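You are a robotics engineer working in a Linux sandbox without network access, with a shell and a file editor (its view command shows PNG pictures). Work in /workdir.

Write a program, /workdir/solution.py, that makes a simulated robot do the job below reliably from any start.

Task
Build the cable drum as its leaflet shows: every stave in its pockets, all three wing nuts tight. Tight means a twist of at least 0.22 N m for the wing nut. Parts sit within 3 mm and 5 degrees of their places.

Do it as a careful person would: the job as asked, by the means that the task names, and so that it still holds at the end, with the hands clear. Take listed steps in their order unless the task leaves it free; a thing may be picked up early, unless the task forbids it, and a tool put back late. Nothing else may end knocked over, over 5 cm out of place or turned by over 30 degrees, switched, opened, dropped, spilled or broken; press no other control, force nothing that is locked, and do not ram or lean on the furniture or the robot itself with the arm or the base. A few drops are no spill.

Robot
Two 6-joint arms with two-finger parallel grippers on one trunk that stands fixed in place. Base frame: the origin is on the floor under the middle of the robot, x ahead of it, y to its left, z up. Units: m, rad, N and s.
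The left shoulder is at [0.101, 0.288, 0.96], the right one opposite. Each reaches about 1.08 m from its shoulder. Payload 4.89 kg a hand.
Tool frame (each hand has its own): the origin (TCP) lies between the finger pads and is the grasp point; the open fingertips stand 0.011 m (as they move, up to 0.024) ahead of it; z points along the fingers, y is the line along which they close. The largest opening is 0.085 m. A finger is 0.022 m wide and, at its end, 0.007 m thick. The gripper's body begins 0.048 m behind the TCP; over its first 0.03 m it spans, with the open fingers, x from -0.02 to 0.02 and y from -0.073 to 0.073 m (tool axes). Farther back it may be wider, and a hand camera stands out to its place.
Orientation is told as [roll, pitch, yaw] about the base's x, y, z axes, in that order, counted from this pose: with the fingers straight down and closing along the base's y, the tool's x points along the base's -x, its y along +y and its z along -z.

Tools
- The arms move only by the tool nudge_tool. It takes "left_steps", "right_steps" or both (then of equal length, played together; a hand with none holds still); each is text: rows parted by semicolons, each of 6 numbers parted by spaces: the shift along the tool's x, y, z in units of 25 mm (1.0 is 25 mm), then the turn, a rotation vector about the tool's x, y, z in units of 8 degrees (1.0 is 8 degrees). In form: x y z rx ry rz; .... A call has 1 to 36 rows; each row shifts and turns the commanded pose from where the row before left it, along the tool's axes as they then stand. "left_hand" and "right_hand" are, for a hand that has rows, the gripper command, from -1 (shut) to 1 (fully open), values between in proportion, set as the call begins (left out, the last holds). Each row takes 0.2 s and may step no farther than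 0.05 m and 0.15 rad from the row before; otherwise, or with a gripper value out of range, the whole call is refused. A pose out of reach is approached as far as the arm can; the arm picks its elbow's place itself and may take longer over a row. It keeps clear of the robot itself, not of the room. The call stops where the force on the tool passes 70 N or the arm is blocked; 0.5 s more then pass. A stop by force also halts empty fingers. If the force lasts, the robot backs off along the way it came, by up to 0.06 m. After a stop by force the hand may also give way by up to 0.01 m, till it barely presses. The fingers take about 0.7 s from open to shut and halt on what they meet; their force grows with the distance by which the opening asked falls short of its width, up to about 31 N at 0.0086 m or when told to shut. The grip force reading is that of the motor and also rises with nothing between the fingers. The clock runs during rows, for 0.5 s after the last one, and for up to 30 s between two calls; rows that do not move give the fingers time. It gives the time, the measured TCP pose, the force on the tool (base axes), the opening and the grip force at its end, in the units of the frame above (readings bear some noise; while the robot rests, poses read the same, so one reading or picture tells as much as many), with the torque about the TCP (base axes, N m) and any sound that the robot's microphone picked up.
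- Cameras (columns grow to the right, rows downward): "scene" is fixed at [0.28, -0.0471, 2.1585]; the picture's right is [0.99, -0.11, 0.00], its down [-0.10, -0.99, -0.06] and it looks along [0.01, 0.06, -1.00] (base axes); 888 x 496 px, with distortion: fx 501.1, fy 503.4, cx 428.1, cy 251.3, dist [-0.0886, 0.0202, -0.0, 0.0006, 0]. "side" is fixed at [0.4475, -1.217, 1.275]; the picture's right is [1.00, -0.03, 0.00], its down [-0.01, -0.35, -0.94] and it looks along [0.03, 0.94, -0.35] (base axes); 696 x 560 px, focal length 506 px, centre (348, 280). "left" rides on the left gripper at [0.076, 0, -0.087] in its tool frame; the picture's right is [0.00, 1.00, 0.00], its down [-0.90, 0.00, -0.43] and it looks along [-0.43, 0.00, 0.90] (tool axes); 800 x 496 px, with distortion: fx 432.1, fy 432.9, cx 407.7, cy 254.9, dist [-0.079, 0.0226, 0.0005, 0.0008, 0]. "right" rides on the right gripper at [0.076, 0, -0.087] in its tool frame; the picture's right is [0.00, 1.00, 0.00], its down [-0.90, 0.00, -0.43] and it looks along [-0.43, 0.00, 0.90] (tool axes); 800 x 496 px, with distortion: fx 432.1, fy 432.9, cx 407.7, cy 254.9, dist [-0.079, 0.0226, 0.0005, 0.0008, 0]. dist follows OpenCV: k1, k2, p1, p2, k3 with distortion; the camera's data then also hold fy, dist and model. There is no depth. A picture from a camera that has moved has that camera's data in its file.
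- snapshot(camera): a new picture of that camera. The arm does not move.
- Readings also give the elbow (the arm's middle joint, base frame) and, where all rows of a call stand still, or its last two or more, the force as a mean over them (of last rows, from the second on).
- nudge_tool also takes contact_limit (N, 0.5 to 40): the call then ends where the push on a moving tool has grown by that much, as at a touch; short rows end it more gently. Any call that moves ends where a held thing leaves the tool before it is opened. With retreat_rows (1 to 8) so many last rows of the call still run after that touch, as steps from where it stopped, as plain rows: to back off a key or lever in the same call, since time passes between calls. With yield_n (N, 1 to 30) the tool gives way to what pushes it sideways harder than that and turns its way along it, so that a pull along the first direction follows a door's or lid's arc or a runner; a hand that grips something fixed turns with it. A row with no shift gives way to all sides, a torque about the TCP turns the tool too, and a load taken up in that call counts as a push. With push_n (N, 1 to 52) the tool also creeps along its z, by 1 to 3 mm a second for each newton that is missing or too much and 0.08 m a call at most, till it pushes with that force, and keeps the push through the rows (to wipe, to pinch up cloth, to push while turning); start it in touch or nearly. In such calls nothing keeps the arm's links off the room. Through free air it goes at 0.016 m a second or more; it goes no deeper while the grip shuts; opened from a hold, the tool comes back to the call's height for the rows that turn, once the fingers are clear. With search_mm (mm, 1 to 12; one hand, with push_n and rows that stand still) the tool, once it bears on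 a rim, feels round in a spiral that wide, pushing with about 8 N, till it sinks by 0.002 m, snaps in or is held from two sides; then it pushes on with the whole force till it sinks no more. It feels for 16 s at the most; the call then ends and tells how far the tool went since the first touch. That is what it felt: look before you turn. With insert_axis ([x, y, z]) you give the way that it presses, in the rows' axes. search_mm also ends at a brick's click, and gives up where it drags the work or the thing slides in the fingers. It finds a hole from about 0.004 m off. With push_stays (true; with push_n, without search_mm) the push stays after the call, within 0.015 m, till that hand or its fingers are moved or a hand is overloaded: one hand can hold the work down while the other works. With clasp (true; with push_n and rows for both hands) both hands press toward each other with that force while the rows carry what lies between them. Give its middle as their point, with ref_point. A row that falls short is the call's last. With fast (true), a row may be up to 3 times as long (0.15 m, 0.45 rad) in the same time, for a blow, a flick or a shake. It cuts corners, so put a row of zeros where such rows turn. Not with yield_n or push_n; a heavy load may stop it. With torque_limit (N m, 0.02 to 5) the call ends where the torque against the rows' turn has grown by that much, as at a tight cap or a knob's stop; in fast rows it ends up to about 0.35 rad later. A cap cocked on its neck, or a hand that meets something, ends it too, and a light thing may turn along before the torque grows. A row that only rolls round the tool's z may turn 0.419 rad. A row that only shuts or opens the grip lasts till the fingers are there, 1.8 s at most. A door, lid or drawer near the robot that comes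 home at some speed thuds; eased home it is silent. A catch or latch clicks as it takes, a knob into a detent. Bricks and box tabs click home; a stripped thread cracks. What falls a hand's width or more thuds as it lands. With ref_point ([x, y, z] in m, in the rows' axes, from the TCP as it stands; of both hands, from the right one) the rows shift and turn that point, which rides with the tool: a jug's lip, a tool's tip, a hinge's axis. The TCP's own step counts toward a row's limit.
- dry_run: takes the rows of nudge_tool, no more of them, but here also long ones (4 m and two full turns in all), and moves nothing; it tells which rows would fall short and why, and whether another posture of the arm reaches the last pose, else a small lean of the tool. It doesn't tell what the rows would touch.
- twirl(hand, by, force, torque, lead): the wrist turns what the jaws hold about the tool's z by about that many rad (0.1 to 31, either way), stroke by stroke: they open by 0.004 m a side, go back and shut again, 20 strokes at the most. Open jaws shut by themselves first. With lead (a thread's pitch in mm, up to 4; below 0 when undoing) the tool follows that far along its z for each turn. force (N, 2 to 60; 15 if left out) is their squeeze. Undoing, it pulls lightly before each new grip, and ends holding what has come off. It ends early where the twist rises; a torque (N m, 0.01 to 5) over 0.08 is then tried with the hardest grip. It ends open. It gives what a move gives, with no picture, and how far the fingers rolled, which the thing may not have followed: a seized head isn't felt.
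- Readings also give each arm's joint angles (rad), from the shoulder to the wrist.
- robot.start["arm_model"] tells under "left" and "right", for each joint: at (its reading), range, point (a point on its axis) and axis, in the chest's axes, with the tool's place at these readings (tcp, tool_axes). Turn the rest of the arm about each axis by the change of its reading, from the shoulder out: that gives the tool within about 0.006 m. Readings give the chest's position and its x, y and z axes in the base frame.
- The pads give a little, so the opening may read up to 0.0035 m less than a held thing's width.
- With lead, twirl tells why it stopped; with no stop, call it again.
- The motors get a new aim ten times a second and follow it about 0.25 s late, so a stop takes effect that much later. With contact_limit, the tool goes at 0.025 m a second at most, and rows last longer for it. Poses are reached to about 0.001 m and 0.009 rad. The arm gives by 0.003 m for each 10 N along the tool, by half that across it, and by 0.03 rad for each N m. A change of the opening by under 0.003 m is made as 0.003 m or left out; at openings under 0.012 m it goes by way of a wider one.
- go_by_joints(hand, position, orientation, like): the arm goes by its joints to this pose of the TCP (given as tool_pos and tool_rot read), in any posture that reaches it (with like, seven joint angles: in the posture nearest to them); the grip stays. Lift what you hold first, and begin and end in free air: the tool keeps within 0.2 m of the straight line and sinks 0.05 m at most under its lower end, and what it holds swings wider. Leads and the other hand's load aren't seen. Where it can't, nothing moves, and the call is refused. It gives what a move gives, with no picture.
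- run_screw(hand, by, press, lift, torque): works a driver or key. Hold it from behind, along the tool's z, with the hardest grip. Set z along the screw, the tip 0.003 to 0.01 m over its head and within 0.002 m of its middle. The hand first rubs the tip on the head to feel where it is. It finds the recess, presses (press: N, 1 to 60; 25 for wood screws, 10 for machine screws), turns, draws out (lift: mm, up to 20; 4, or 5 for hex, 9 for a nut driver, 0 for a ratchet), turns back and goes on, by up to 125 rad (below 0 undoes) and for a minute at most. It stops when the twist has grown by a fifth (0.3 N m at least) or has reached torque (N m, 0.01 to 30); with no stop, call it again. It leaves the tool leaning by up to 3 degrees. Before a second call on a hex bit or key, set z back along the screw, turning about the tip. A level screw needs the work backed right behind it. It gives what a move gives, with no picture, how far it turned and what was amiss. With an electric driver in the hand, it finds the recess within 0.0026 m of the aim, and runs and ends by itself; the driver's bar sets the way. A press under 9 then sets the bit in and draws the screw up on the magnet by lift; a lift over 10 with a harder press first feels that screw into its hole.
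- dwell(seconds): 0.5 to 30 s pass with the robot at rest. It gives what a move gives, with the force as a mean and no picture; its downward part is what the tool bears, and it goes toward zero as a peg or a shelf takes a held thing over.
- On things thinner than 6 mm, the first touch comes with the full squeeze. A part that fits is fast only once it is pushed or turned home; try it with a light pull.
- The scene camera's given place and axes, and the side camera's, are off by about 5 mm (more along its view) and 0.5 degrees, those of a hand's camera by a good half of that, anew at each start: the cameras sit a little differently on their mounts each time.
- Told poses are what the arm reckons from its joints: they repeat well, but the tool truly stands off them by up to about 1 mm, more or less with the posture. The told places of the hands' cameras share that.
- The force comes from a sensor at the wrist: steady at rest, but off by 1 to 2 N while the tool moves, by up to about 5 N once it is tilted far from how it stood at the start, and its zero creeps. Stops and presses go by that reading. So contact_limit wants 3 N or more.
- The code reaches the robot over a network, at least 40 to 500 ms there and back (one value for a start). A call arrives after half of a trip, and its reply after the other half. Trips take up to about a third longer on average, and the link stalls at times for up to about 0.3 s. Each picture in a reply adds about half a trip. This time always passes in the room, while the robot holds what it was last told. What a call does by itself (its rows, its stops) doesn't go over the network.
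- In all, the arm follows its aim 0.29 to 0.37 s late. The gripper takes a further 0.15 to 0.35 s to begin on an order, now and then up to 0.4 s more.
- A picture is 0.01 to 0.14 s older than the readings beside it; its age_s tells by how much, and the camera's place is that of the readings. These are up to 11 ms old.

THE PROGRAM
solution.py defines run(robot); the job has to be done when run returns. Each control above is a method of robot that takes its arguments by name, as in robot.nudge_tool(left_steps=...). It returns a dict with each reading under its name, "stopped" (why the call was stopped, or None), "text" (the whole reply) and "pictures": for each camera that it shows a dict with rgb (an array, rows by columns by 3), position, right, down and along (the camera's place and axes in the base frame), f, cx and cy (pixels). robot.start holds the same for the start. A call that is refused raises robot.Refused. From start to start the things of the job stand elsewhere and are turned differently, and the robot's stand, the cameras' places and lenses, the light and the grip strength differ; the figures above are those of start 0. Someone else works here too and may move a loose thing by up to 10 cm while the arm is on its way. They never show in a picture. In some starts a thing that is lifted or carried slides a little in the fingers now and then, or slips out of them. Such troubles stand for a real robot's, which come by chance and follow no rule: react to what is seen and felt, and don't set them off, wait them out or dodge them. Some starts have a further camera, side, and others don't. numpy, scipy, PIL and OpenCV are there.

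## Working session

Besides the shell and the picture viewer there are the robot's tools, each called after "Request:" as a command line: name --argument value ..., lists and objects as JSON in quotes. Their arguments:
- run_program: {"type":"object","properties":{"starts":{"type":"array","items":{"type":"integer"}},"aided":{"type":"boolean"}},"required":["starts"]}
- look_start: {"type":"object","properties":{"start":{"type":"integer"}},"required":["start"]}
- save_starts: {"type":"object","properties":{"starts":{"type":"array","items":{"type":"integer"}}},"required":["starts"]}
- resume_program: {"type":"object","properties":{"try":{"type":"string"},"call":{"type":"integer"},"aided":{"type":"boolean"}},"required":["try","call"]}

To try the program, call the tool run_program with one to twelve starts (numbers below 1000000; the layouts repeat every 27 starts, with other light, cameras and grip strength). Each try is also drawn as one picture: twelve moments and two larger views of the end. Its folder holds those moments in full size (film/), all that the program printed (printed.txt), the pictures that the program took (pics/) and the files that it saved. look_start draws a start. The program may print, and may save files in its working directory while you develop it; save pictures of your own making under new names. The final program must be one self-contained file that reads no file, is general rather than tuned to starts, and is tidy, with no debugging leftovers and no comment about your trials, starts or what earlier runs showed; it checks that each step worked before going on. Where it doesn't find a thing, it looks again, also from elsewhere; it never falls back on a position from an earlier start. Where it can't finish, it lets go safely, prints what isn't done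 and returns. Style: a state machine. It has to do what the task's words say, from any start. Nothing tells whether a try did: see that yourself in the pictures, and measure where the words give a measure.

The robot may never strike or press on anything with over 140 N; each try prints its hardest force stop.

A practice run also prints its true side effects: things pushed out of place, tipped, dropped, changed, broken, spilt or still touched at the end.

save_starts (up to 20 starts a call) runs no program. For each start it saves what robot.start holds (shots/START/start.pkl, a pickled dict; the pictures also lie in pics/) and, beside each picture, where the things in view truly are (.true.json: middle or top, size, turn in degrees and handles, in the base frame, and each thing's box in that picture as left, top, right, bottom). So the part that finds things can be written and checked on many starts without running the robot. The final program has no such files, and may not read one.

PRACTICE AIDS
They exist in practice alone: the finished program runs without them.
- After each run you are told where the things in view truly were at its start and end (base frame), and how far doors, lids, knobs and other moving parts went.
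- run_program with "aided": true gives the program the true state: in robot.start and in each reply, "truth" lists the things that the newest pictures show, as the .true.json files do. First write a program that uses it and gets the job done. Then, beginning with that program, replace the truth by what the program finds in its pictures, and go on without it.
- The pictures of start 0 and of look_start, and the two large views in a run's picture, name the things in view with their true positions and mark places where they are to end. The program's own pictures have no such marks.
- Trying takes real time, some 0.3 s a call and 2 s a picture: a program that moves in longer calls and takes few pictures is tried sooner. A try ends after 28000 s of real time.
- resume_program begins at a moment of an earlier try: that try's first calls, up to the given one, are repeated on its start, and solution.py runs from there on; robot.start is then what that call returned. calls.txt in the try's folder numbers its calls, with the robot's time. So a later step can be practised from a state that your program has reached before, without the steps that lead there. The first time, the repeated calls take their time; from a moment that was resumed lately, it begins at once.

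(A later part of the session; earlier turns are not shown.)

```bash
cd /workdir; cat src/b_vision.py
```

```text
# ---------------------------------------------------------------- pictures
MAT = np.array([0.63, 1.0, 0.83])               # colour of the bench mat once a camera's cast is taken out
CHANNELS = {"red": (1, 0, 0),                   # wood against the mat and against holes
            "bare": (1, -MAT[0], 0),            # anything but the mat
            "warm": (0.5, 0.5, -(1 + MAT[0]) / (2 * MAT[2])),       # wood and brass against the mat
            "brass": (0.3, 0.3, -1)}            # brass and staves against the flanges


class View:
    """One picture of a hand camera, with the camera's pose in the base frame."""

    def __init__(self, picture, tool=Pose(), mount=CAMERA, width=OPEN, balance=(1, 1, 1)):
        self.rgb = cv2.GaussianBlur(picture["rgb"] * np.array(balance, np.float32), (0, 0), 0.7)
        self.focal = np.array([picture["f"], picture.get("fy", picture["f"])], float)
        self.centre = np.array([picture["cx"], picture["cy"]], float)
        self.dist = np.array(picture.get("dist", np.zeros(5)), float)
        self.tool, self.camera = tool, tool @ mount
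        self.images = {name: self.rgb @ np.array(weights, np.float32) for name, weights in CHANNELS.items()}
        light = cv2.GaussianBlur(self.rgb.max(2), (0, 0), 0.8) + 6
        bare, warm = (cv2.GaussianBlur(self.images[name], (0, 0), 0.8) / light for name in ("bare", "warm"))
        masks = {"is_warm": warm > 0.2, "is_grey": (bare > 0.13) & (warm <= 0.2), "is_mat": (bare <= 0.13) & (warm <= 0.2)}
        self.images.update({name: mask.astype(np.float32) for name, mask in masks.items()}, colour=self.rgb,
                           steel=100 * self.rgb.min(2) / (light + 2))
        self.shown = 1 - self.fill([tool(s) for s in finger_solids(width)], 1)
        self.shown[:3], self.shown[-3:], self.shown[:, :3], self.shown[:, -3:] = 0, 0, 0, 0

    def project(self, points):
        q = (np.asarray(points) - self.camera.p) @ self.camera.R
        depth = np.maximum(q[..., 2], 1e-3)
        x, y = np.clip(q[..., 0] / depth, -3, 3), np.clip(q[..., 1] / depth, -3, 3)
        r = x * x + y * y
        k1, k2, p1, p2, k3 = self.dist
        gain = 1 + r * (k1 + r * (k2 + r * k3))
        return np.stack([x * gain + 2 * p1 * x * y + p2 * (r + 2 * x * x),
                         y * gain + p1 * (r + 2 * y * y) + 2 * p2 * x * y], -1) * self.focal + self.centre

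    @staticmethod
    def sample(image, pixels):
        grid = np.asarray(pixels, np.float32)
        flat = grid.reshape(-1, grid.shape[-2], 2)
        values = cv2.remap(image, flat[..., 0], flat[..., 1], cv2.INTER_LINEAR, borderValue=0)
        return values.reshape(grid.shape[:-1] + image.shape[2:])

    def fill(self, solids, grow):
        """Mask of convex solids, given by their corners in the base frame."""
        mask = np.zeros(self.rgb.shape[:2], np.uint8)
        for corners in solids:
            hull = cv2.convexHull(np.round(self.project(corners) * 8).astype(np.int32))
            cv2.fillConvexPoly(mask, hull, 1, shift=3)
        return cv2.dilate(mask, np.ones((2 * grow + 1,) * 2, np.uint8)).astype(np.float32)

    def behind(self, solids, grow=2):
        """The same view without what these solids hide."""
        view = copy.copy(self)
        view.shown = self.shown * (1 - self.fill(solids, grow))
        return view


def gather(views, points, *names):
    """The mean of each named image at these points over the views that show them, and how many views do."""
    sums = np.zeros((len(names) + 1,) + np.shape(points)[:-1], np.float32)
    for view in views:
        pixels = view.project(points)
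        shown = view.sample(view.shown, pixels) > 0.99
        sums += np.array([view.sample(view.images[name], pixels) for name in names] + [shown]) * shown
    return (*(sums[:-1] / np.maximum(sums[-1], 1)), sums[-1])


def share(views, points, name):
    """The mean of an image over the points of each set, as far as they are shown."""
    values, count = gather(views, points, name)
    return (values * count).sum(-1) / np.maximum(count.sum(-1), 1)


# ---------------------------------------------------------------- shapes
def line(a, b, count, bright=ORIGIN, margin=0.08):
    """Points of an edge, each with the edge's direction and the way to its brighter side."""
    a, b = np.array(a, float), np.array(b, float)
    return np.array([[a + (b - a) * t, unit(b - a), bright] for t in np.linspace(margin, 1 - margin, count)])


def circle(centre, radius, count, bright):
    return np.array([[centre + e * radius, np.cross(EZ, e), bright * e] for e in ring(count)])


def rectangle(pose, half_x, half_y, counts, bright):
    edges = []
    for s in (1, -1):
        edges.append(line(pose((-half_x, s * half_y, 0)), pose((half_x, s * half_y, 0)), counts[0], s * bright * pose.R[:, 1]))
        edges.append(line(pose((s * half_x, -half_y, 0)), pose((s * half_x, half_y, 0)), counts[1], s * bright * pose.R[:, 0], 0.25))
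    return np.concatenate(edges)


class Drawing:
    """A part known by fixed edges, which show in one channel."""

    def __init__(self, channel, edges):
        self.channel, self.fixed = channel, np.concatenate(edges)

    def edges(self, view, pose):
        return self.fixed


class Outline:
    """A part known by the outline of a few convex pieces."""

    def __init__(self, channel, pieces):
        self.channel, self.pieces = channel, pieces

    def edges(self, view, pose):
        eye = pose.inv()(view.camera.p)
        flats = [view.project(pose(p)).astype(np.float32) for p in self.pieces]
        orders = [cv2.convexHull(f, returnPoints=False).ravel() for f in flats]
        found = []
        for k, (piece, flat, order) in enumerate(zip(self.pieces, flats, orders)):
            others = [f[o] for j, (f, o) in enumerate(zip(flats, orders)) if j != k]
            for i, j in zip(order, np.roll(order, -1)):
                count = int(min(16, np.ceil(np.linalg.norm(flat[j] - flat[i]) / 4 - 0.3)))
                if count < 1:
                    continue
                along = unit(piece[j] - piece[i])
                inward = unit(np.cross(along, piece[i] - eye))
                inward *= np.sign(inward @ (piece.mean(0) - piece[i]))
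                for t in (np.arange(count) + 0.5) / count:
                    pixel = tuple(map(float, flat[i] + (flat[j] - flat[i]) * t))
                    if all(cv2.pointPolygonTest(o, pixel, True) < -2 for o in others):
                        found.append([piece[i] + (piece[j] - piece[i]) * t, along, inward])
        return np.array(found).reshape(-1, 3, 3)


def finger_edges():
    """The light strip on each open finger and the far edges of its pad, in the tool frame."""
    half, tip, root = 0.0426, 0.011, -0.0265
    edges = []
    for s in (1, -1):
        inner, outer = s * (half + 0.00144), s * (half + 0.0065)
        edges += [line((FINGER_HALF, inner, root), (FINGER_HALF, inner, tip - 0.002), 14, s * EY),
                  line((FINGER_HALF, outer, root), (FINGER_HALF, outer, tip - 0.002), 14, -s * EY),
                  line((FINGER_HALF, inner, root), (FINGER_HALF, outer, root), 7, EZ, 0.2),
                  line((-FINGER_HALF, s * half, root), (-FINGER_HALF, s * half, tip - 0.002), 14),
                  line((-0.008, s * half, tip), (0.008, s * half, tip), 7)]
    return edges


def nut_pieces():
    """Origin in the middle of the base, z up the bore, x along the wings."""
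    wing = np.array([[7.1, 3.0], [14.9, 7.4], [19.0, 14.3], [18.1, 20.1], [12.2, 21.2], [5.2, 10.0]]) / 1000
    hub = np.r_[ring(16) * 0.0086, ring(16) * 0.0072 + EZ * 0.0102]
    return [hub] + [np.array([[s * u, v, h] for u, h in wing for v in (-0.0022, 0.0022)]) for s in (1, -1)]


def stave_corners():
    """Origin in the middle, x along the width, y through the thickness, z along the length."""
    w, t, h = STAVE_W / 2, STAVE_T / 2, STAVE_L / 2
    return np.r_[box((-w, w), (-t, t), (BEVEL_L - h, h - BEVEL_L)), box((BEVEL - w, w - BEVEL), (BEVEL - t, t - BEVEL), (-h, h))]


PIECES = {"stave": [stave_corners()], "nut": nut_pieces(), "washer": [cylinder(WASHER_R, 0, WASHER_T)],
          "cover": [cylinder(FLANGE_R, -FLANGE_T, 0, n=48), cylinder(BUSH_R, 0, BUSH_H)],
          "base": [cylinder(FLANGE_R, -FLANGE_T, 0, n=48)] + [cylinder(BOLT_R, 0, BOLT_H, b, 8) for b in BOLTS],
          "rack": [box((-RACK_HALF[0], RACK_HALF[0]), (-RACK_HALF[1], RACK_HALF[1]), (0, RACK_H))]}

FINGERS = Drawing("colour", finger_edges())
RIM = Drawing("red", [circle(ORIGIN, FLANGE_R, 90, -1)])
POCKET_RING = Drawing("red", [rectangle(p.at_height(0), POCKET_L / 2, POCKET_W / 2, (8, 3), 1) for p in POCKETS])
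BASE = Drawing("red", [RIM.fixed, POCKET_RING.fixed, circle(ORIGIN, AXLE_R, 20, 1)])
COVER = Drawing("red", [RIM.fixed] + [circle(b, HOLE_R, 20, 1) for b in BOLTS])
BOLT_END = Outline("steel", [np.r_[cylinder(BOLT_R, 0, BOLT_OUT - 0.003), ring(24) * TIP_R + EZ * BOLT_OUT]])
BOLT_ENDS = Outline("steel", [BOLT_END.pieces[0] + b + EZ * COVER_H for b in BOLTS])
RACK = Outline("bare", PIECES["rack"])
RACKED = Drawing("red", [rectangle(s.raised(STAVE_L / 2), (STAVE_W - BEVEL) / 2, (STAVE_T - BEVEL) / 2, (6, 2), -1) for s in SLOTS]
                 + [rectangle(s.at_height(RACK_H), POCKET_L / 2, POCKET_W / 2, (6, 2), 1) for s in SLOTS])
WASHER = Drawing("steel", [circle(EZ * WASHER_T, WASHER_R - 0.0002, 48, -1), circle(EZ * WASHER_T, WASHER_BORE, 20, 1)])
NUT = Outline("brass", PIECES["nut"])
STAVE = Outline("brass", PIECES["stave"])


# ---------------------------------------------------------------- fitting shapes to pictures
def seek(view, shape, pose, reach):
    """Look across each of the shape's edges for the strongest step in the picture."""
    edges = shape.edges(view, pose)
    if len(edges):
        edges = edges[view.sample(view.shown, view.project(pose(edges[:, 0]))) > 0.99]
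    if not len(edges):
        return np.zeros((0, 3)), np.zeros((0, 2)), np.zeros((0, 2)), 0
    pixels = view.project(pose(edges[:, 0]))
    along = unit(view.project(pose(edges[:, 0] + 1e-4 * edges[:, 1])) - pixels)
    normal = along[:, ::-1] * (1, -1)
    side = ((view.project(pose(edges[:, 0] + 1e-4 * edges[:, 2])) - pixels) * normal).sum(1)
    normal[side < 0] *= -1
    steps = np.arange(-reach - 1.5, reach + 1.6, 0.5)
    lines = pixels[:, None] + steps[None, :, None] * normal[:, None]
    profile = np.mean([view.sample(view.images[shape.channel], lines + k * along[:, None]) for k in (-1.2, 0, 1.2)], axis=0)
    slope = profile[:, 2:] - profile[:, :-2]
    if slope.ndim == 3:
        slope = np.linalg.norm(slope, axis=2)
    rows, peak = np.arange(len(slope)), slope[:, 1:-1].argmax(1) + 1
    before, top, after = slope[rows, peak - 1], slope[rows, peak], slope[rows, peak + 1]
    offset = steps[peak + 1] + 0.25 * (before - after) / np.minimum(before - 2 * top + after, -1e-6)
    good = (top > 2.5) & (top >= before) & (top >= after)
    return edges[good, 0], (pixels + normal * offset[:, None])[good], normal[good], len(edges)


Fit = namedtuple("Fit", "pose support count")
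ON_PLANE = np.array([0.004, 0.004, 0, 0, 0, 0.05])


def fit(views, shape, pose, slack, reaches=(6, 3, 2), frame=None):
    """Move the shape onto the edges seen. slack: how far it may shift and turn along the frame's axes (0: not)."""
    slack = np.array(slack, float)
    free = np.eye(6)[slack > 0] * slack[slack > 0, None]
    x = np.zeros(len(free))
    frame = frame or pose
    within = frame.inv() @ pose

    def placed(x):
        return frame.nudged(x @ free) @ within

    def misses(x):
        now = placed(x)
        return np.concatenate([((v.project(now(p)) - q) * n).sum(1) for v, (p, q, n, _) in zip(views, seen)])

    for reach in reaches:
        seen = [seek(v, shape, placed(x), reach) for v in views]
        for scale in (reach / 2, reach / 3, reach / 4, reach / 4):
            r = misses(x)
            J = np.array([(misses(x + 1e-3 * e) - r) * 1e3 for e in np.eye(len(x))]).T
            weight = 0.5 / (1 + (r / scale) ** 2)
            x = x - np.linalg.solve(J.T @ (J * weight[:, None]) + np.eye(len(x)), J.T @ (r * weight) + x)
    count = int((np.abs(misses(x)) < 0.9).sum())
    return Fit(placed(x), count / max(1, sum(s[3] for s in seen)), count)


def in_colour(shape):
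    """The same shape, sought by any step in colour: sharper, but only for a close start."""
    shape = copy.copy(shape)
    shape.channel = "colour"
    return shape


def track(views, shape, pose, slack, frame=None):
    """A fit from a start that is a few pixels off at the most."""
    rough = fit(views, shape, pose, slack, (5, 3), frame)
    return fit(views, in_colour(shape), rough.pose, np.array(slack) / 2, (2,), rough.pose @ pose.inv() @ (frame or pose))


def best_guess(views, shape, guesses, step, limit=25):
    """The pose under which the bright side of the shape's edges stands out most from the other."""
    frames = np.array([np.r_[g.R.T, [g.p]] for g in guesses])
    score = np.zeros(len(guesses))
    for view in views:
        edges = shape.edges(view, guesses[len(guesses) // 2])
        edges = edges[np.abs(edges[:, 2]).sum(1) > 0]
        if len(edges):
            (bright, count), (dark, other) = (gather([view], np.c_[edges[:, 0] + s * edges[:, 2], np.ones(len(edges))] @ frames,
                                                     shape.channel) for s in (step, -step))
            score += (np.clip(bright - dark, -limit / 4, limit) * count * other).sum(1)
    return guesses[score.argmax()]


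def around(pose, *spans, frame=None):
    """Poses on a grid about this one; a span is (axis of the frame, 0 to 5; reach; step)."""
    frame = frame or pose
    within = frame.inv() @ pose
    twists = np.zeros((1, 6))
    for axis, reach, step in spans:
        count = round(reach / step)
        twists = (twists[:, None] + np.outer(np.arange(-count, count + 1) * step, np.eye(6)[axis])).reshape(-1, 6)
    turns = Rotation.from_rotvec(twists[:, 3:]).as_matrix()
    return [frame @ Pose(t[:3], R) @ within for t, R in zip(twists, turns)]


def find_mount(pictures):
    """Where the camera truly sits on its hand, from the open fingers in its pictures."""
    views = [View(p) for p in pictures]
    for view in views:
        view.shown = np.ones_like(view.shown)
        view.images["light"] = 60 * np.log(view.rgb.min(2) + 10)
    shifts = around(Pose(R=CAMERA.R), (0, 0.007, 0.0007), (1, 0.007, 0.0007), (2, 0.0105, 0.0015))
    guess = best_guess(views, Drawing("light", [FINGERS.fixed]), [Pose(s.p) for s in shifts], 0.0008)
    found = fit(views, FINGERS, guess, [0.005] * 3 + [0.004] * 3, (4, 2, 2))
    return found.pose.inv() @ CAMERA if found.support > 0.5 else None


def find_balance(pictures):
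    """Gains that give the bench mat its true colour in this camera's pictures."""
    rgb = np.concatenate([cv2.blur(v.rgb, (7, 7))[v.shown > 0] for v in map(View, pictures)])
    mat = rgb[(rgb[:, 0] < 0.75 * rgb[:, 1]) & (rgb[:, 2] < 1.05 * rgb[:, 1]) & (rgb[:, 1] > 25)]
    return MAT / np.median(mat / mat[:, 1:2], axis=0) if len(mat) > 20000 else None
```

```bash
cd /workdir; cat src/c_bench.py src/d_world.py
```

```text
# ---------------------------------------------------------------- finding things on the bench
class Plan:
    """A grid laid over the bench."""

    def __init__(self, low, high, cell):
        self.low, self.cell = np.array(low[:2], float), cell
        self.xy = np.stack(np.meshgrid(*(np.arange(low[i], high[i], cell) for i in (0, 1)), indexing="ij"), -1)
        self.shape = self.xy.shape[:2]

    def points(self, z):
        return np.dstack([self.xy, np.full(self.shape, z)])

    def index(self, points):
        cells = np.round((np.asarray(points)[..., :2] - self.low) / self.cell).astype(int)
        return np.clip(cells[..., 0], 0, self.shape[0] - 1), np.clip(cells[..., 1], 0, self.shape[1] - 1)

    def offsets(self, reach):
        steps = np.arange(-int(reach / self.cell) - 1, int(reach / self.cell) + 2) * self.cell
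        return np.stack(np.meshgrid(steps, steps, [0.0], indexing="ij"), -1)[:, :, 0]

    def mean(self, image, kernel):
        return cv2.filter2D(image, -1, kernel.astype(np.float32) / kernel.sum(), borderType=cv2.BORDER_CONSTANT)

    def ring_mean(self, image, inner, outer):
        radius = apart(self.offsets(outer), ORIGIN)
        return self.mean(image, (radius >= inner) & (radius <= outer))

    def grown(self, image, by):
        return cv2.dilate(image, (apart(self.offsets(by), ORIGIN) <= by + 1e-6).astype(np.uint8))

    def room(self, mask):
        """For each cell of a mask, the distance to the nearest cell outside it."""
        return cv2.distanceTransform(mask.astype(np.uint8), cv2.DIST_L2, 5) * self.cell

    def peaks(self, score, least, spacing):
        score, found = score.copy(), []
        while score.max() > least and len(found) < 12:
            found.append(np.unravel_index(score.argmax(), self.shape))
            score[apart(self.xy, self.xy[found[-1]]) < spacing] = -np.inf
        return found

    def heights(self, solids):
        """The top of the highest solid over each cell; 0 where there is none."""
        tops = np.zeros(self.shape, np.float32)
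        for corners in sorted(solids, key=lambda c: c[:, 2].max()):
            cells = np.round((corners[:, 1::-1] - self.low[::-1]) / self.cell * 8).astype(np.int32)
            cv2.fillConvexPoly(tops, cv2.convexHull(cells), float(corners[:, 2].max()), shift=3)
        return tops


REACH_LOW, REACH_HIGH = (0.4, -0.75), (1.3, 0.85)
PLAN = Plan(REACH_LOW, REACH_HIGH, 0.002)
ROUGH = Plan(REACH_LOW, REACH_HIGH, 0.005)


class Part:
    def __init__(self, kind, pose):
        self.kind, self.pose = kind, pose

    @property
    def upright(self):
        return self.pose.lean < 0.3

    @property
    def middle(self):
        return self.pose(EZ * {"nut": NUT_H / 2, "washer": WASHER_T / 2}.get(self.kind, 0))

    @property
    def corners(self):
        return self.pose(np.concatenate(PIECES[self.kind]))


def solids_of(parts):
    return [part.pose(piece) for part in parts for piece in PIECES[part.kind]]


def find_flanges(views):
    """The wooden discs in view: a base with its bolts and a cover with its bush, at whatever height."""
    levels = np.arange(0.66, 0.94, 0.0125)
    scores = []
    for z in levels:
        warm, count = gather(views, ROUGH.points(z), "is_warm")
        wood = (2 * warm - 1) * (count > 0)
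        scores.append(ROUGH.ring_mean(wood, FLANGE_R - 0.022, FLANGE_R - 0.003) - ROUGH.ring_mean(wood, FLANGE_R + 0.003, FLANGE_R + 0.022))
    found = {}
    for cell in ROUGH.peaks(np.max(scores, axis=0), 1.0, 0.2):
        guess = Pose([*ROUGH.xy[cell], levels[np.argmax([s[cell] for s in scores])]])
        guess = best_guess(views, RIM, around(guess, (0, 0.012, 0.003), (1, 0.012, 0.003), (2, 0.024, 0.003)), 0.003, 60)
        disc = fit(views, RIM, guess, (0.01, 0.01, 0.01, 0, 0, 0))
        if disc.support > 0.45:
            bushed = share(views, disc.pose(ring(24) * (BUSH_R + BUSH_BORE) / 2 + EZ * BUSH_H), "is_warm") < 0.4
            found.setdefault("cover" if bushed else "base", (turn_of_cover if bushed else turn_of_base)(views, disc.pose))
    return found


def turn_of_cover(views, disc):
    holes = np.concatenate([b + np.r_[ring(12) * 0.003, ring(6) * 0.010] for b in BOLTS])
    turns = around(disc, (5, deg(60), deg(1)))
    return turns[share(views, [t(holes) for t in turns], "warm").argmin()]


def turn_of_base(views, disc):
    """The pockets give the turn up to a ninth; the bolts stand in every third gap."""
    guess = best_guess(views, POCKET_RING, around(disc, (5, deg(20), deg(1))), 0.002)
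    base = fit(views, BASE, guess, (0.003, 0.003, 0.003, 0, 0, 0.03), (3, 2)).pose

    def bolts_seen(pose):
        axes = pose(np.concatenate([b + np.outer(np.linspace(0.01, BOLT_H - 0.004, 20), EZ) for b in BOLTS]))
        total = 0
        for view in views:
            aside = 2 * BOLT_R * unit(np.cross(axes - view.camera.p, EZ))
            on, left, right = (view.sample(view.rgb, view.project(axes + s * aside)) for s in (0, 1, -1))
            ridge = np.minimum(np.linalg.norm(on - left, axis=1), np.linalg.norm(on - right, axis=1))
            total += np.minimum(ridge, 40) @ view.sample(view.shown, view.project(axes))
        return total

    return max((base.spun(deg(a)) for a in (0, 40, 80)), key=bolts_seen)


def find_rack(views, z):
    """The dark rack, with or without staves in it."""
    grey, mat, bare, _ = gather(views, ROUGH.points(z + RACK_H), "is_grey", "is_mat", "bare")
    dark = ((grey > 0.3) & (mat < 0.1) & (bare < 45)).astype(np.float32)
    guesses = []
    for yaw in np.arange(0, np.pi, deg(5)):
        beyond = (np.abs(ROUGH.offsets(0.16) @ rz(yaw))[..., :2] - RACK_HALF).max(-1)
        inside, border = beyond < 0, (beyond > 0) & (beyond < 0.02)
        score = np.minimum(2 * ROUGH.mean(dark, inside), 0.8) - 2 * ROUGH.mean(mat, inside) - 2 * ROUGH.mean(dark, border) + ROUGH.mean(mat, border)
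        guesses.append((score.max(), Pose([*ROUGH.xy[np.unravel_index(score.argmax(), ROUGH.shape)], z], rz(yaw))))
    fits = []
    for score, guess in sorted(guesses, key=lambda g: -g[0])[:5]:
        guess = best_guess(views, RACK, around(guess, (0, 0.018, 0.003), (1, 0.018, 0.003), (5, deg(4.5), deg(1.5))), 0.003, 10)
        staves = solids_of(Part("stave", guess @ slot) for slot in SLOTS)
        fits.append(fit([v.behind(staves) for v in views], RACK, guess, (0.005, 0.005, 0, 0, 0, 0.03)))
    best = max(fits, key=lambda f: f.count)
    if best.support < 0.25:
        return None
    guess = best_guess(views, RACKED, around(best.pose, (0, 0.012, 0.002), (1, 0.012, 0.002), (5, deg(3), deg(1))), 0.002, 40)
    return fit(views, RACKED, guess, ON_PLANE, (3, 2)).pose


def fit_nut(views, spot):
    """The nut near this spot of the bench, lying or standing, whichever suits the pictures better."""
    body = np.concatenate([0.75 * piece + 0.25 * piece.mean(0) for piece in PIECES["nut"]])
    views = sorted(views, key=lambda v: (gather([v], spot + ring(8) * 0.02)[0].sum() < 4, np.linalg.norm(v.camera.p - spot)))[:3]
    fits = []
    for attitude in (Pose([0, NUT_H / 2, NUT_R], rx(np.pi / 2)), Pose()):
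        guesses = [g @ attitude for g in around(Pose(spot), (0, 0.006, 0.0015), (1, 0.006, 0.0015), (5, np.pi, deg(10)))]
        guess = guesses[share(views, [g(body) for g in guesses], "is_warm").argmax()]
        each = [fit([view], NUT, guess, (0.004, 0.004, 0, 0, 0, 0.2), (5, 3, 2), Pose(spot)) for view in views]
        fits.append((sum(f.count * f.support for f in each), max(each, key=lambda f: f.count * f.support)))
    return max(fits, key=lambda f: f[0])[1]


def find_small_parts(views, table, z):
    """Washers and nuts that lie on the mat."""
    mat, grey, warm, count = gather(views, PLAN.points(z + WASHER_T), "is_mat", "is_grey", "is_warm")
    seen = ((count > 0) & (PLAN.room(table) > 0.006)).astype(np.float32)

    def ring_share(image, inner, outer):
        return PLAN.ring_mean(image * seen, inner, outer) / np.maximum(PLAN.ring_mean(seen, inner, outer), 0.4)

    parts = []
    score = (ring_share(grey, 0.0065, 0.0125) - ring_share(grey, 0.016, 0.02)) * (ring_share(mat, 0.016, 0.022) > 0.6)
    for cell in PLAN.peaks(score, 0.5, 0.025):
        found = max((fit([view], WASHER, Pose([*PLAN.xy[cell], z]), (0.004, 0.004, 0, 0, 0, 0)) for view in views),
                    key=lambda f: f.count * f.support)
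        if found.support > 0.6 and found.count > 15:
            parts.append(Part("washer", found.pose))
    score = (ring_share(warm, 0, 0.017) - 2 * ring_share(warm, 0.024, 0.028)) * (ring_share(mat, 0.022, 0.028) > 0.5)
    for cell in PLAN.peaks(score, 0.12, 0.035):
        weight = warm * seen * (apart(PLAN.xy, PLAN.xy[cell]) < 0.024)
        found = fit_nut(views, np.array([*np.tensordot(weight, PLAN.xy, 2) / weight.sum(), z]))
        if found.support > 0.55 and found.count > 12:
            parts.append(Part("nut", found.pose))
    return parts


# ---------------------------------------------------------------- what is known of the bench
class Bench:
    """Where the things are and how far the work has come."""

    def __init__(self):
        self.z, self.z_felt = None, False
        self.base = self.cover = self.rack = None
        self.loose = []                     # staves, washers and nuts that are not built in yet
        self.table = self.clutter = None    # maps: the bench top, and the heights of things unknown
        self.filled = set()                 # pockets with a stave
        self.covered = False
        self.washered, self.nutted, self.tight = set(), set(), set()    # bolts

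    def pocket(self, index):
        return self.base.pose @ POCKETS[index]

    def on_bolt(self, index, height=0.0):
        """A pose on a bolt's axis, so high over the top flange."""
        return self.base.pose @ Pose(BOLTS[index] + EZ * (COVER_H + height))

    def spare(self, *kinds):
        return [part for part in self.loose if part.kind in kinds]

    def seated(self):
        return [Part("stave", self.pocket(i)) for i in self.filled]

    def parts(self):
        built = [Part("washer", self.on_bolt(i)) for i in self.washered]
        built += [Part("nut", self.on_bolt(i, WASHER_T)) for i in self.nutted]
        return [p for p in (self.base, self.cover, self.rack) if p] + self.seated() + built + self.loose

    def height_for(self, hang=0.0):
        """How high the TCP travels, with so much hanging under it."""
        return self.z + FLANGE_T + BOLT_H + 0.015 + max(hang, 0.05)

    def update(self, views):
        """Take in a survey."""
        self.update_flanges(views)
        views = [v.behind(solids_of([self.base, self.cover] + self.seated())) for v in views]
        rack = find_rack(views, self.z)
        if rack is None:
            raise Trouble("the stave rack is not in sight")
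        self.rack = Part("rack", rack)
        self.loose = [Part("stave", rack @ slot) for slot in SLOTS if stave_stands(views, rack @ slot)]
        views = [v.behind(solids_of([self.rack] + self.loose)) for v in views]
        mat = gather(views, PLAN.points(self.z), "is_mat")[0] > 0.45
        self.update_table(mat)
        self.loose += find_small_parts(views, self.table, self.z)
        self.update_clutter(mat)

    def update_flanges(self, views):
        found = find_flanges(views)
        if "cover" not in found or not (self.covered or "base" in found):
            raise Trouble("a flange is not in sight")
        if self.covered:
            self.move_drum(found["cover"].raised(-COVER_H))
            return
        if not self.z_felt:
            self.z = found["base"].p[2] - FLANGE_T
        self.cover = Part("cover", fit(views, COVER, found["cover"], (0.003, 0.003, 0.003, 0, 0, 0.03), (3, 2)).pose)
        if self.filled:
            self.base.pose = Pose(found["base"].at_height(self.z + FLANGE_T).p, self.base.pose.R)
            self.refit_bolts(views)
        else:
            self.base = Part("base", found["base"].at_height(self.z + FLANGE_T))
            self.refit_base(views)

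    def move_drum(self, pose):
        """Follow the drum to where it is seen, keeping the numbers of its bolts and pockets."""
        turn = wrap(pose.yaw - self.base.pose.yaw, deg(120))
        self.base.pose = Pose([*pose.p[:2], self.z + FLANGE_T], self.base.pose.R @ rz(turn))
        if self.covered:
            self.cover.pose = self.base.pose.raised(COVER_H)

    def refit_base(self, views, hiding=()):
        bolts = [self.base.pose(piece) for piece in PIECES["base"][1:]]
        views = [v.behind(bolts + solids_of(self.seated() + list(hiding))) for v in views]
        found = fit(views, BASE, self.base.pose, ON_PLANE, (9, 5, 2))
        if found.support < 0.35 or found.count < 40:
            raise Trouble("the base flange is not where it was")
        self.move_drum(found.pose)

    def refit_bolts(self, views):
        """Follow the base by the tips of its bolts, which no stave hides."""
        guesses = around(self.base.pose, (0, 0.006, 0.001), (1, 0.006, 0.001), (5, deg(5), deg(1)))
        found = fit(views, BOLT_ENDS, best_guess(views, BOLT_ENDS, guesses, 0.001), ON_PLANE, (3, 2))
        if found.support < 0.35 or found.count < 20:
            raise Trouble("the bolts are not where they were")
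        self.move_drum(found.pose)

    def footprints(self):
        return PLAN.grown(PLAN.heights(solids_of(self.parts())), 0.006) > 0

    def update_table(self, mat):
        _, labels = cv2.connectedComponents((PLAN.room(mat | self.footprints()) > 0.012).astype(np.uint8))
        top = PLAN.grown((labels == labels[PLAN.index(self.base.middle)]).astype(np.uint8), 0.012)
        self.table = cv2.fillConvexPoly(np.zeros_like(top), cv2.convexHull(cv2.findNonZero(top)), 1) > 0

    def update_clutter(self, mat):
        """Whatever is on the bench and is neither mat nor a known part is taken to rise steeply from its edge."""
        strange = ~(mat | self.footprints())
        unknown = strange & (PLAN.room(self.table) > 0.01)
        unknown &= PLAN.grown((PLAN.room(unknown) > 0.005).astype(np.uint8), 0.008) > 0
        self.clutter = unknown * (self.z + np.minimum(0.01 + 2 * PLAN.room(strange), 0.28)).astype(np.float32)

    def refit(self, part, view):
        """Find a part that rests on the bench or in the rack again, close to where it was."""
        shape = {"stave": STAVE, "nut": NUT, "washer": WASHER, "cover": COVER}[part.kind]
        nearer = [p for p in self.loose if p is not part and apart(p.middle, view.camera.p) < apart(part.middle, view.camera.p)]
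        views = [view.behind(solids_of(nearer))]
        frame = Pose(part.middle)
        guess = best_guess(views, shape, around(part.pose, (0, 0.007, 0.001), (1, 0.007, 0.001), frame=frame), 0.001)
        found = track(views, shape, guess, ON_PLANE * (1, 1, 0, 0, 0, part.kind != "washer"), frame)
        if found.support < 0.45 or found.count < 10:
            raise Trouble(f"the {part.kind} is not where it was")
        return found.pose

    def find_bolt(self, index, view):
        """Where a bolt's axis meets the top flange, from a close picture of its end or of its washer."""
        shape = WASHER if index in self.washered else BOLT_END
        guess = best_guess([view], shape, around(self.on_bolt(index), (0, 0.004, 0.0005), (1, 0.004, 0.0005)), 0.0007)
        found = track([view], shape, guess, (0.002, 0.002, 0, 0, 0, 0))
        if found.support < 0.35:
            raise Trouble("the bolt is not where it was")
        return found.pose

    def find_nut(self, index, view):
        """The pose of the nut on a bolt."""
        guesses = around(self.on_bolt(index, WASHER_T + 0.003), (0, 0.002, 0.001), (1, 0.002, 0.001), (2, 0.004, 0.002))
        turns = [best_guess([view], NUT, [g.spun(a) for g in guesses], 0.001) for a in angles(36)[:18]]
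        found = max((fit([view], NUT, t, (0.001, 0.001, 0.003, 0, 0, 0.1), (4,)) for t in turns), key=lambda f: f.count)
        found = track([view], NUT, found.pose, (0.001, 0.001, 0.002, 0, 0, 0.1))
        if found.support < 0.5:
            raise Trouble("no nut is seen on the bolt")
        return found.pose

    def refit_drum(self, view):
        """Follow the closed drum by its top flange."""
        views = [view.behind(solids_of(p for p in self.parts() if p.kind in ("washer", "nut")))]
        found = fit(views, COVER, self.cover.pose, ON_PLANE * (1, 1, 0, 0, 0, 0.2), (9, 5, 2))
        if found.support < 0.35 or found.count < 15:
            raise Trouble("the top flange does not sit on the drum")
        self.move_drum(found.pose)


def stave_stands(views, pose):
    """A stave that is there leaves no line of sight through its upper end."""
    return share(views, pose(box((-0.015, 0, 0.015), (0,), (0.025, 0.035, 0.045))), "is_warm") > 0.85
```

```bash
cd /workdir; cat src/e_plan.py src/f_arm.py
```

```text
# ---------------------------------------------------------------- planning grasps and places
def skin(solids, spacing):
    """Points all over the faces of convex solids."""
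    points = []
    for corners in solids:
        for a, b, c in corners[ConvexHull(corners).simplices]:
            n = int(max(np.linalg.norm(b - a), np.linalg.norm(c - a)) / spacing) + 1
            points += [a + (b - a) * i / n + (c - a) * j / n for i in range(n + 1) for j in range(n + 1 - i)]
    points = np.array(points)
    return points[np.unique(np.round(points / spacing * 1.5), axis=0, return_index=True)[1]]


BODY_SKIN = skin(BODY, 0.01)
WRIST_SKIN = 0.065 * np.concatenate([ring(12) * np.cos(a) - EZ * np.sin(a) for a in deg([0, 25, 50, 80])])
MARGINS = (0.008, 0.004, 0.0015)
HOVER = 0.045
Grasp = namedtuple("Grasp", "tool width opening")
Transfer = namedtuple("Transfer", "side part grasp goal")


@functools.lru_cache(maxsize=None)
def finger_skin(opening):
    return skin(finger_solids(opening), 0.004)


def hover(side, pose):
    return drawn_in(side, pose.raised(HOVER))


class Terrain:
    """The heights that a hand has to stay above."""

    def __init__(self, bench, without=None, reserved=()):
        self.bench = bench
        self.things = np.maximum(bench.clutter, PLAN.heights(solids_of(p for p in bench.parts() if p is not without) + list(reserved)))
        sides = PLAN.xy[bench.table][:, 1]
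        beside = (PLAN.xy[..., 1] > sides.max() + 0.13) | (PLAN.xy[..., 1] < sides.min() - 0.13)
        ground = np.where(beside, 2.0, bench.z * PLAN.grown(bench.table.astype(np.uint8), 0.01))
        self.tops = {m: np.maximum(ground, PLAN.grown(self.things, m) + m) for m in MARGINS}

    def clears(self, side, pose, opening, margin):
        wrists = (posture(side, pose).wrists[:, None] + WRIST_SKIN).reshape(-1, 3)
        points = np.r_[pose(finger_skin(round(opening, 3))), pose(BODY_SKIN) - EZ * 0.01, wrists]
        return (points[:, 2] > self.tops[margin][PLAN.index(points)] - 0.0015).all()

    def admits(self, side, pose, opening, margin):
        """Whether the hand can come down to this pose and leave it again."""
        if not reachable(side, pose):
            return False
        low, high = hover(side, pose), drawn_in(side, pose.at_height(max(pose.p[2] + HOVER, self.bench.height_for())))
        way = [pose, low, high] + [low.moved((end.p - low.p) * t) for end in (pose, high) for t in (0.3, 0.6)]
        if apart(high.p, pose.p) < 1e-6:
            way = way[:1]
        return reachable(side, high) and all(self.clears(side, p, opening, margin) for p in way)

    def spots(self, side, near, radius):
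        """Free places on the mat within easy reach, the best first."""
        low = PLAN.room((self.things == 0) & self.bench.table)
        tall = PLAN.room(self.things < self.bench.z + 0.05)
        cost = apart(PLAN.xy, near) - 4 * np.minimum(low, radius + 0.04) - 2 * np.minimum(tall, 0.14)
        suits = (low > radius + 0.014) & (tall > 0.08) & (distance_from(side, PLAN.xy) < 0.82)
        return [np.array([*PLAN.xy[cell], self.bench.z]) for cell in PLAN.peaks(np.where(suits, 2 - cost, 0), 0, 0.04)]


def low_grasp(point, yaw, tilt, width, play=0.012):
    """Take a point between the pads so that their lowest corner is 7 mm under it."""
    inset = np.interp(abs(tilt), deg([0, 30, 45, 60]), [FINGER_HALF, 0.007, 0.00535, 0.00406])
    back = (0.007 - inset * np.sin(abs(tilt))) / np.cos(tilt)
    R = facing(yaw, tilt)
    return Grasp(Pose(point - R @ (np.sign(tilt) * (FINGER_HALF - inset), 0, fingertip(width) - back), R), width, width + play)


def fitting_grasps(part):
    """Grasps from above, in which an upright part can be built in."""
    if not part.upright:
        return []
    if part.kind == "stave":
        return [Grasp(part.pose @ Pose(EZ * STAVE_L / 2, facing(a, deg(t))), STAVE_T, 0.03) for t in (0, 7, -7, 14, -14) for a in angles(2)]
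    if part.kind == "nut":
        return [low_grasp(part.pose.p + EZ * 0.0115, part.pose.yaw + np.pi / 2 + a, 0, NUT_SPAN) for a in angles(2)]
    if part.kind == "cover":
        return [low_grasp(part.pose.p + EZ * 0.0095, a, 0, 2 * BUSH_R, 0.02) for a in deg([0, 30, -30])]
    return [low_grasp(part.pose.p + EZ * WASHER_T, a, 0, 2 * WASHER_R) for a in angles(12)]


def carrying_grasps(part, z):
    """Any grasps of a part on the mat, the safest first."""
    if part.kind == "washer":
        return [low_grasp(part.pose.p + EZ * WASHER_T, a, deg(t), 2 * WASHER_R) for t in (0, -15, -25, -35, -45, 20, -55) for a in angles(18)]
    point, yaw = part.pose(EZ * NUT_WIDEST), part.pose.yaw + np.pi / 2
    if not part.upright:
        point[2] = z + NUT_R
    grasps = [low_grasp(point, yaw + a, deg(t), NUT_SPAN) for t in (0, -50, -60, 30, 40, -15, 15, -30, -40) for a in angles(2)]
    grasps += [g._replace(tool=g.tool @ Pose(EX * shift), opening=NUT_SPAN + 0.007) for g in grasps[:2] for shift in (0, 0.006, -0.006)]
    if not part.upright:
        point = np.array([*part.middle[:2], z + NUT_R])
        grasps += [low_grasp(point, part.pose.yaw + a, deg(t), NUT_H) for t in (0, -20, 20, -40) for a in angles(2)]
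    return grasps


def plan_pick(bench, parts, arms):
    """The best of these parts to build in as it stands, with hand and grasp; None if there is none."""
    for margin in MARGINS[:2]:
        for part in parts:
            terrain = Terrain(bench, part)
            for side in sides_by_distance(part.middle):
                grasps = sorted(fitting_grasps(part), key=lambda g: 100 * g.tool.lean + abs(posture(side, g.tool).roll - arms[side].roll))
                for grasp in grasps:
                    if terrain.admits(side, grasp.tool, grasp.opening, margin):
                        return Transfer(side, part, grasp, None)
    return None


def plan_staging(bench, part, reserved=()):
    """How to bring a part to a free spot: standing it up if that can be done in one go, else as it lies."""
    terrain, ahead = Terrain(bench, part), Terrain(bench, part, reserved)
    spots = {side: ahead.spots(side, part.middle, 0.02) for side in MIRROR}

    def rights(side, part, grasp, margin):
        turned = part.pose.inv() @ grasp.tool
        return turned.R[2, 2] < -0.45 and turned.R[2, 0] > -0.7

    def handy(side, part):
        """Whether the next step can be taken with the part in this pose."""
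        grasps = fitting_grasps(part) or [g for g in carrying_grasps(part, bench.z) if rights(side, part, g, 0)]
        return any(ahead.admits(side, g.tool, g.opening, MARGINS[0]) for g in grasps)

    for margin, stand_up in ((MARGINS[0], True), (MARGINS[1], True), (MARGINS[0], False), (MARGINS[1], False), (MARGINS[2], False)):
        for side in sides_by_distance(part.middle):
            for grasp in carrying_grasps(part, bench.z):
                if stand_up and not rights(side, part, grasp, margin) or not terrain.admits(side, grasp.tool, grasp.opening, margin):
                    continue
                held = grasp.tool.inv() @ part.pose
                attitude = Pose() if stand_up else part.pose.moved(-part.middle * LEVEL - EZ * bench.z)
                for spot in spots[side]:
                    goals = [Pose(spot, rz(a)) @ attitude for a in angles(16)]
                    for goal in sorted(goals, key=lambda g: awkwardness(side, g @ held.inv(), grasp.tool)):
                        if terrain.admits(side, goal @ held.inv(), grasp.opening, MARGINS[0]) and handy(side, Part(part.kind, goal)):
                            return Transfer(side, part, grasp, goal)
    return None


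def awkwardness(side, pose, before):
    q = posture(side, pose)
    return abs(q.roll - posture(side, before).roll) + 2 * abs(q.bend - np.pi / 2) + 2 * max(q.pitch, 0)


def building_site(bench):
    """Where to drag the base so that the hands reach all round it; None if it stands well."""
    others = np.maximum(bench.clutter, PLAN.heights(solids_of([bench.cover, bench.rack])))
    shortfall = np.max([distance_from(sides_by_distance(bench.rack.middle)[0], PLAN.xy) - 0.822,
                        *(distance_from(side, PLAN.xy) - 0.86 for side in MIRROR),
                        FLANGE_R - 0.006 - PLAN.room(bench.table), FLANGE_R + 0.006 - PLAN.room(others == 0)], axis=0)
    if shortfall[PLAN.index(bench.base.middle)] <= max(0, shortfall.min() + 0.006):
        return None
    cost = np.maximum(shortfall, -0.012) + 0.02 * apart(PLAN.xy, bench.base.middle) - 0.05 * PLAN.room(bench.table)
    return np.array([*PLAN.xy[np.unravel_index(cost.argmin(), PLAN.shape)], bench.base.middle[2]])


def drag_path(base, bolt, site):
    """The base's poses as it is dragged by a bolt: it slides along and turns after the bolt."""
    count = int(np.ceil(apart(base.p, site) / 0.014))
    step, poses = (site - base.p) / count, [base]
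    for _ in range(count):
        poses.append(poses[-1].moved(step).spun(np.cross(poses[-1].R @ bolt, step)[2] / 0.088 ** 2))
    return poses


def plan_drag(bench, site):
    """Hand, bolt and grasp with which to drag the base to the site."""
    base, terrain = bench.base.pose, Terrain(bench, bench.base)
    for tilt in deg([0, 15, 30]):
        for bolt in sorted(BOLTS, key=lambda b: apart(base(b), site))[:2]:
            for side in sides_by_distance(base(bolt)):
                yaws = sorted(angles(12), key=lambda a: abs(np.cos(a - heading(site - base.p))) + abs(wrap(a)) / 4)
                for yaw in yaws:
                    tool = Pose(base(bolt + EZ * (BOLT_H - 0.022)), facing(yaw, -tilt))
                    ends = [tool, tool.moved(drag_path(base, bolt, site)[-1](bolt) - base(bolt))]
                    if all(terrain.admits(side, end, 0.03, MARGINS[0]) for end in ends):
                        return side, bolt, tool.R
    raise Trouble("no hand can get at the base flange")


# ---------------------------------------------------------------- moving an arm
Load = namedtuple("Load", "part held width origin")     # held: the part's pose in the tool frame
IN_HAND = {"stave": (STAVE, (0.0015, 0.0003, 0.001, 0.003, 0.01, 0.005)),
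           "cover": (COVER, (0.001, 0.0005, 0.0005, 0.005, 0.01, 0.02)),
           "washer": (WASHER, (0.001, 0.0005, 0.0003, 0.005, 0.02, 0)),
           "nut": (NUT, (0.001, 0.0005, 0.0003, 0.005, 0.02, 0.03))}


class Arm:
    def __init__(self, robot, side, readings):
        self.robot, self.side, self.readings = robot, side, readings
        self.mount = self.balance = self.load = None

    def reading(self, name):
        return self.readings[f"{self.side}_{name}"]

    @property
    def pose(self):
        return Pose(self.reading("tool_pos"), Rotation.from_euler("xyz", self.reading("tool_rot")).as_matrix() @ DOWN)

    @property
    def roll(self):
        return posture(self.side, self.pose).roll

    @property
    def twist(self):
        """Torque against a clockwise roll."""
        return -self.pose.R[:, 2] @ self.reading("wrist_torque")

    @property
    def carried(self):
        return self.pose @ self.load.held

    def holds(self, width):
        return width - 0.004 < self.reading("width") < width + 0.002

    def aim(self, goal):
        """The tool pose that brings the load to this pose."""
        return goal @ self.load.held.inv()

    def line(self, start, goal, step):
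        """Poses along a straight line, with the wrist rolling the way that its range allows."""
        lean = swing(start.R[:, 2], goal.R[:, 2])
        roll = heading(((rot(lean) @ start.R).T @ goal.R)[:, 0])
        by_wrist = posture(self.side, goal).roll - posture(self.side, start).roll
        roll += 2 * np.pi * np.round((by_wrist - roll) / (2 * np.pi))
        count = int(np.ceil(max(1, np.linalg.norm(goal.p - start.p) / step, np.hypot(np.linalg.norm(lean), roll) / 0.14)))
        return [Pose(start.p + (goal.p - start.p) * t, rot(lean * t) @ start.R @ rz(roll * t))
                for t in np.arange(1, count + 1) / count]

    def play(self, poses, opening=None, **limits):
        """Send the poses as rows. True if one of the limits ended the move; any other stop is trouble."""
        hand = {} if opening is None else {self.side + "_hand": float(np.clip(2 * opening / OPEN - 1, -1, 1))}
        for first in range(0, len(poses), 36):
            batch = poses[first:first + 36]
            steps = [a.inv() @ b for a, b in zip([self.pose] + batch, batch)]
            rows = [np.r_[s.p / 0.025, Rotation.from_matrix(s.R).as_rotvec() / deg(8)] for s in steps]
            text = ";".join(" ".join(f"{v:.5f}" for v in row) for row in rows)
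            self.readings.update(self.robot.nudge_tool(**{self.side + "_steps": text}, **hand, **limits))
            if self.load and not self.holds(self.load.width):
                raise Trouble(f"the {self.load.part.kind} has slipped")
            if self.readings["stopped"] and not limits:
                raise Trouble(self.readings["stopped"])
            if self.readings["stopped"]:
                return True
        return False

    def move(self, goal, opening=None, step=0.04):
        self.play(self.line(self.pose, goal, step) + [goal], opening)

    def settle(self, goal, within=0.0004):
        """Go to a pose and correct the landing."""
        for _ in range(3):
            if apart(self.pose.p, goal.p) < within and abs(self.pose.p[2] - goal.p[2]) < 0.001 and self.pose.angle_to(goal) < 0.008:
                break
            self.move(goal)

    def travel(self, goal, height, opening=None):
        """Up to the height, across, and down to the goal."""
        up, over = (drawn_in(self.side, p.at_height(max(p.p[2], height))) for p in (self.pose, goal))
        way = [self.pose] + [up, up] * int(up.p[2] > self.pose.p[2] + 0.003)
        way += [drawn_in(self.side, p) for p in self.line(up, over, 0.04)]
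        way += [over] * int(over.p[2] > goal.p[2] + 0.003) + [goal, goal]
        self.play([p for a, b in zip(way, way[1:]) for p in self.line(a, b, 0.045)], opening)
        if np.linalg.norm(self.pose.p - goal.p) > 0.004 or self.pose.angle_to(goal) > 0.03:
            self.move(goal)
        if np.linalg.norm(self.pose.p - goal.p) > 0.004:
            raise Trouble(f"the {self.side} hand fell short")

    def feel(self, goal, force, step=0.003):
        """Go slowly; True if the tool touched something on the way."""
        return self.play(self.line(self.pose, goal, step) + [goal], contact_limit=force)

    def touch_down(self, goal, entry, force):
        """Lower the load from so high over this pose till it bears; gives how far above the pose that is."""
        aim = self.aim(goal)
        if self.pose.p[2] < aim.p[2] + entry - 0.002:
            self.move(self.pose.at_height(aim.p[2] + entry), step=0.01)
        self.settle(aim.raised(entry), 0.0005)
        self.feel(aim.raised(-0.006), force, 0.002 if entry < 0.005 else 0.003)
        return self.carried.p[2] - goal.p[2]

    def lower(self, goal):
        """Bring the open fingers down round a part."""
        if self.feel(goal, 6, 0.005):
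            if self.pose.p[2] > goal.p[2] + 0.0025:
                raise Trouble("the fingers met something on their way down")
            goal = goal.at_height(self.pose.p[2] + 0.0007)
        self.settle(goal, 0.0007)

    def grip(self, opening):
        self.play([self.pose], opening)

    def rise(self):
        """Straight up at first, then as the reach allows."""
        clear, end = self.pose.raised(0.018), hover(self.side, self.pose)
        self.play(self.line(self.pose, clear, 0.01) + self.line(clear, end, 0.02) + [end])

    def let_go(self, play=0.012):
        self.load = None
        self.grip(self.reading("width") + play)
        self.rise()

    def turn(self, angle, opening=None, **limits):
        """Set the fingers, then roll about the tool's axis."""
        count = int(np.ceil(abs(angle) / 0.41))
        return self.play([self.pose.spun(angle * k / count) for k in range(opening is None, count + 1)], opening, **limits)

    def shoot(self):
        return self.robot.snapshot(camera=self.side)["pictures"][self.side], self.pose, self.reading("width")

    def view(self, shot):
        picture, pose, width = shot
        return View(picture, pose, self.mount, width, self.balance)

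    def look(self):
        return self.view(self.shoot())

    def calibrate(self, pictures):
        self.mount, self.balance = find_mount(pictures), find_balance(pictures)
        if self.mount is None or self.balance is None:
            self.mount = None
            raise Trouble(f"the {self.side} camera could not be calibrated")

    def check_load(self, view):
        """See how the load sits between the fingers, in case it has slid."""
        shape, slack = IN_HAND[self.load.part.kind]
        pads = self.pose @ Pose(EZ * 0.015)
        found = track([view], shape, self.carried, slack, pads)
        if found.support < 0.7:
            slides = around(self.carried, (0, 0.006, 0.001), (2, 0.009, 0.0015), (4, deg(16), deg(2)), frame=pads)
            other = track([view], shape, best_guess([view], shape, slides, 0.0008), np.array(slack) * (2, 1, 4, 1, 4, 2), pads)
            found = other if other.support > found.support + 0.15 else found
        if found.support < 0.35:
            raise Trouble(f"the {self.load.part.kind} sits badly in the fingers")
        self.load = self.load._replace(held=self.pose.inv() @ found.pose)
```

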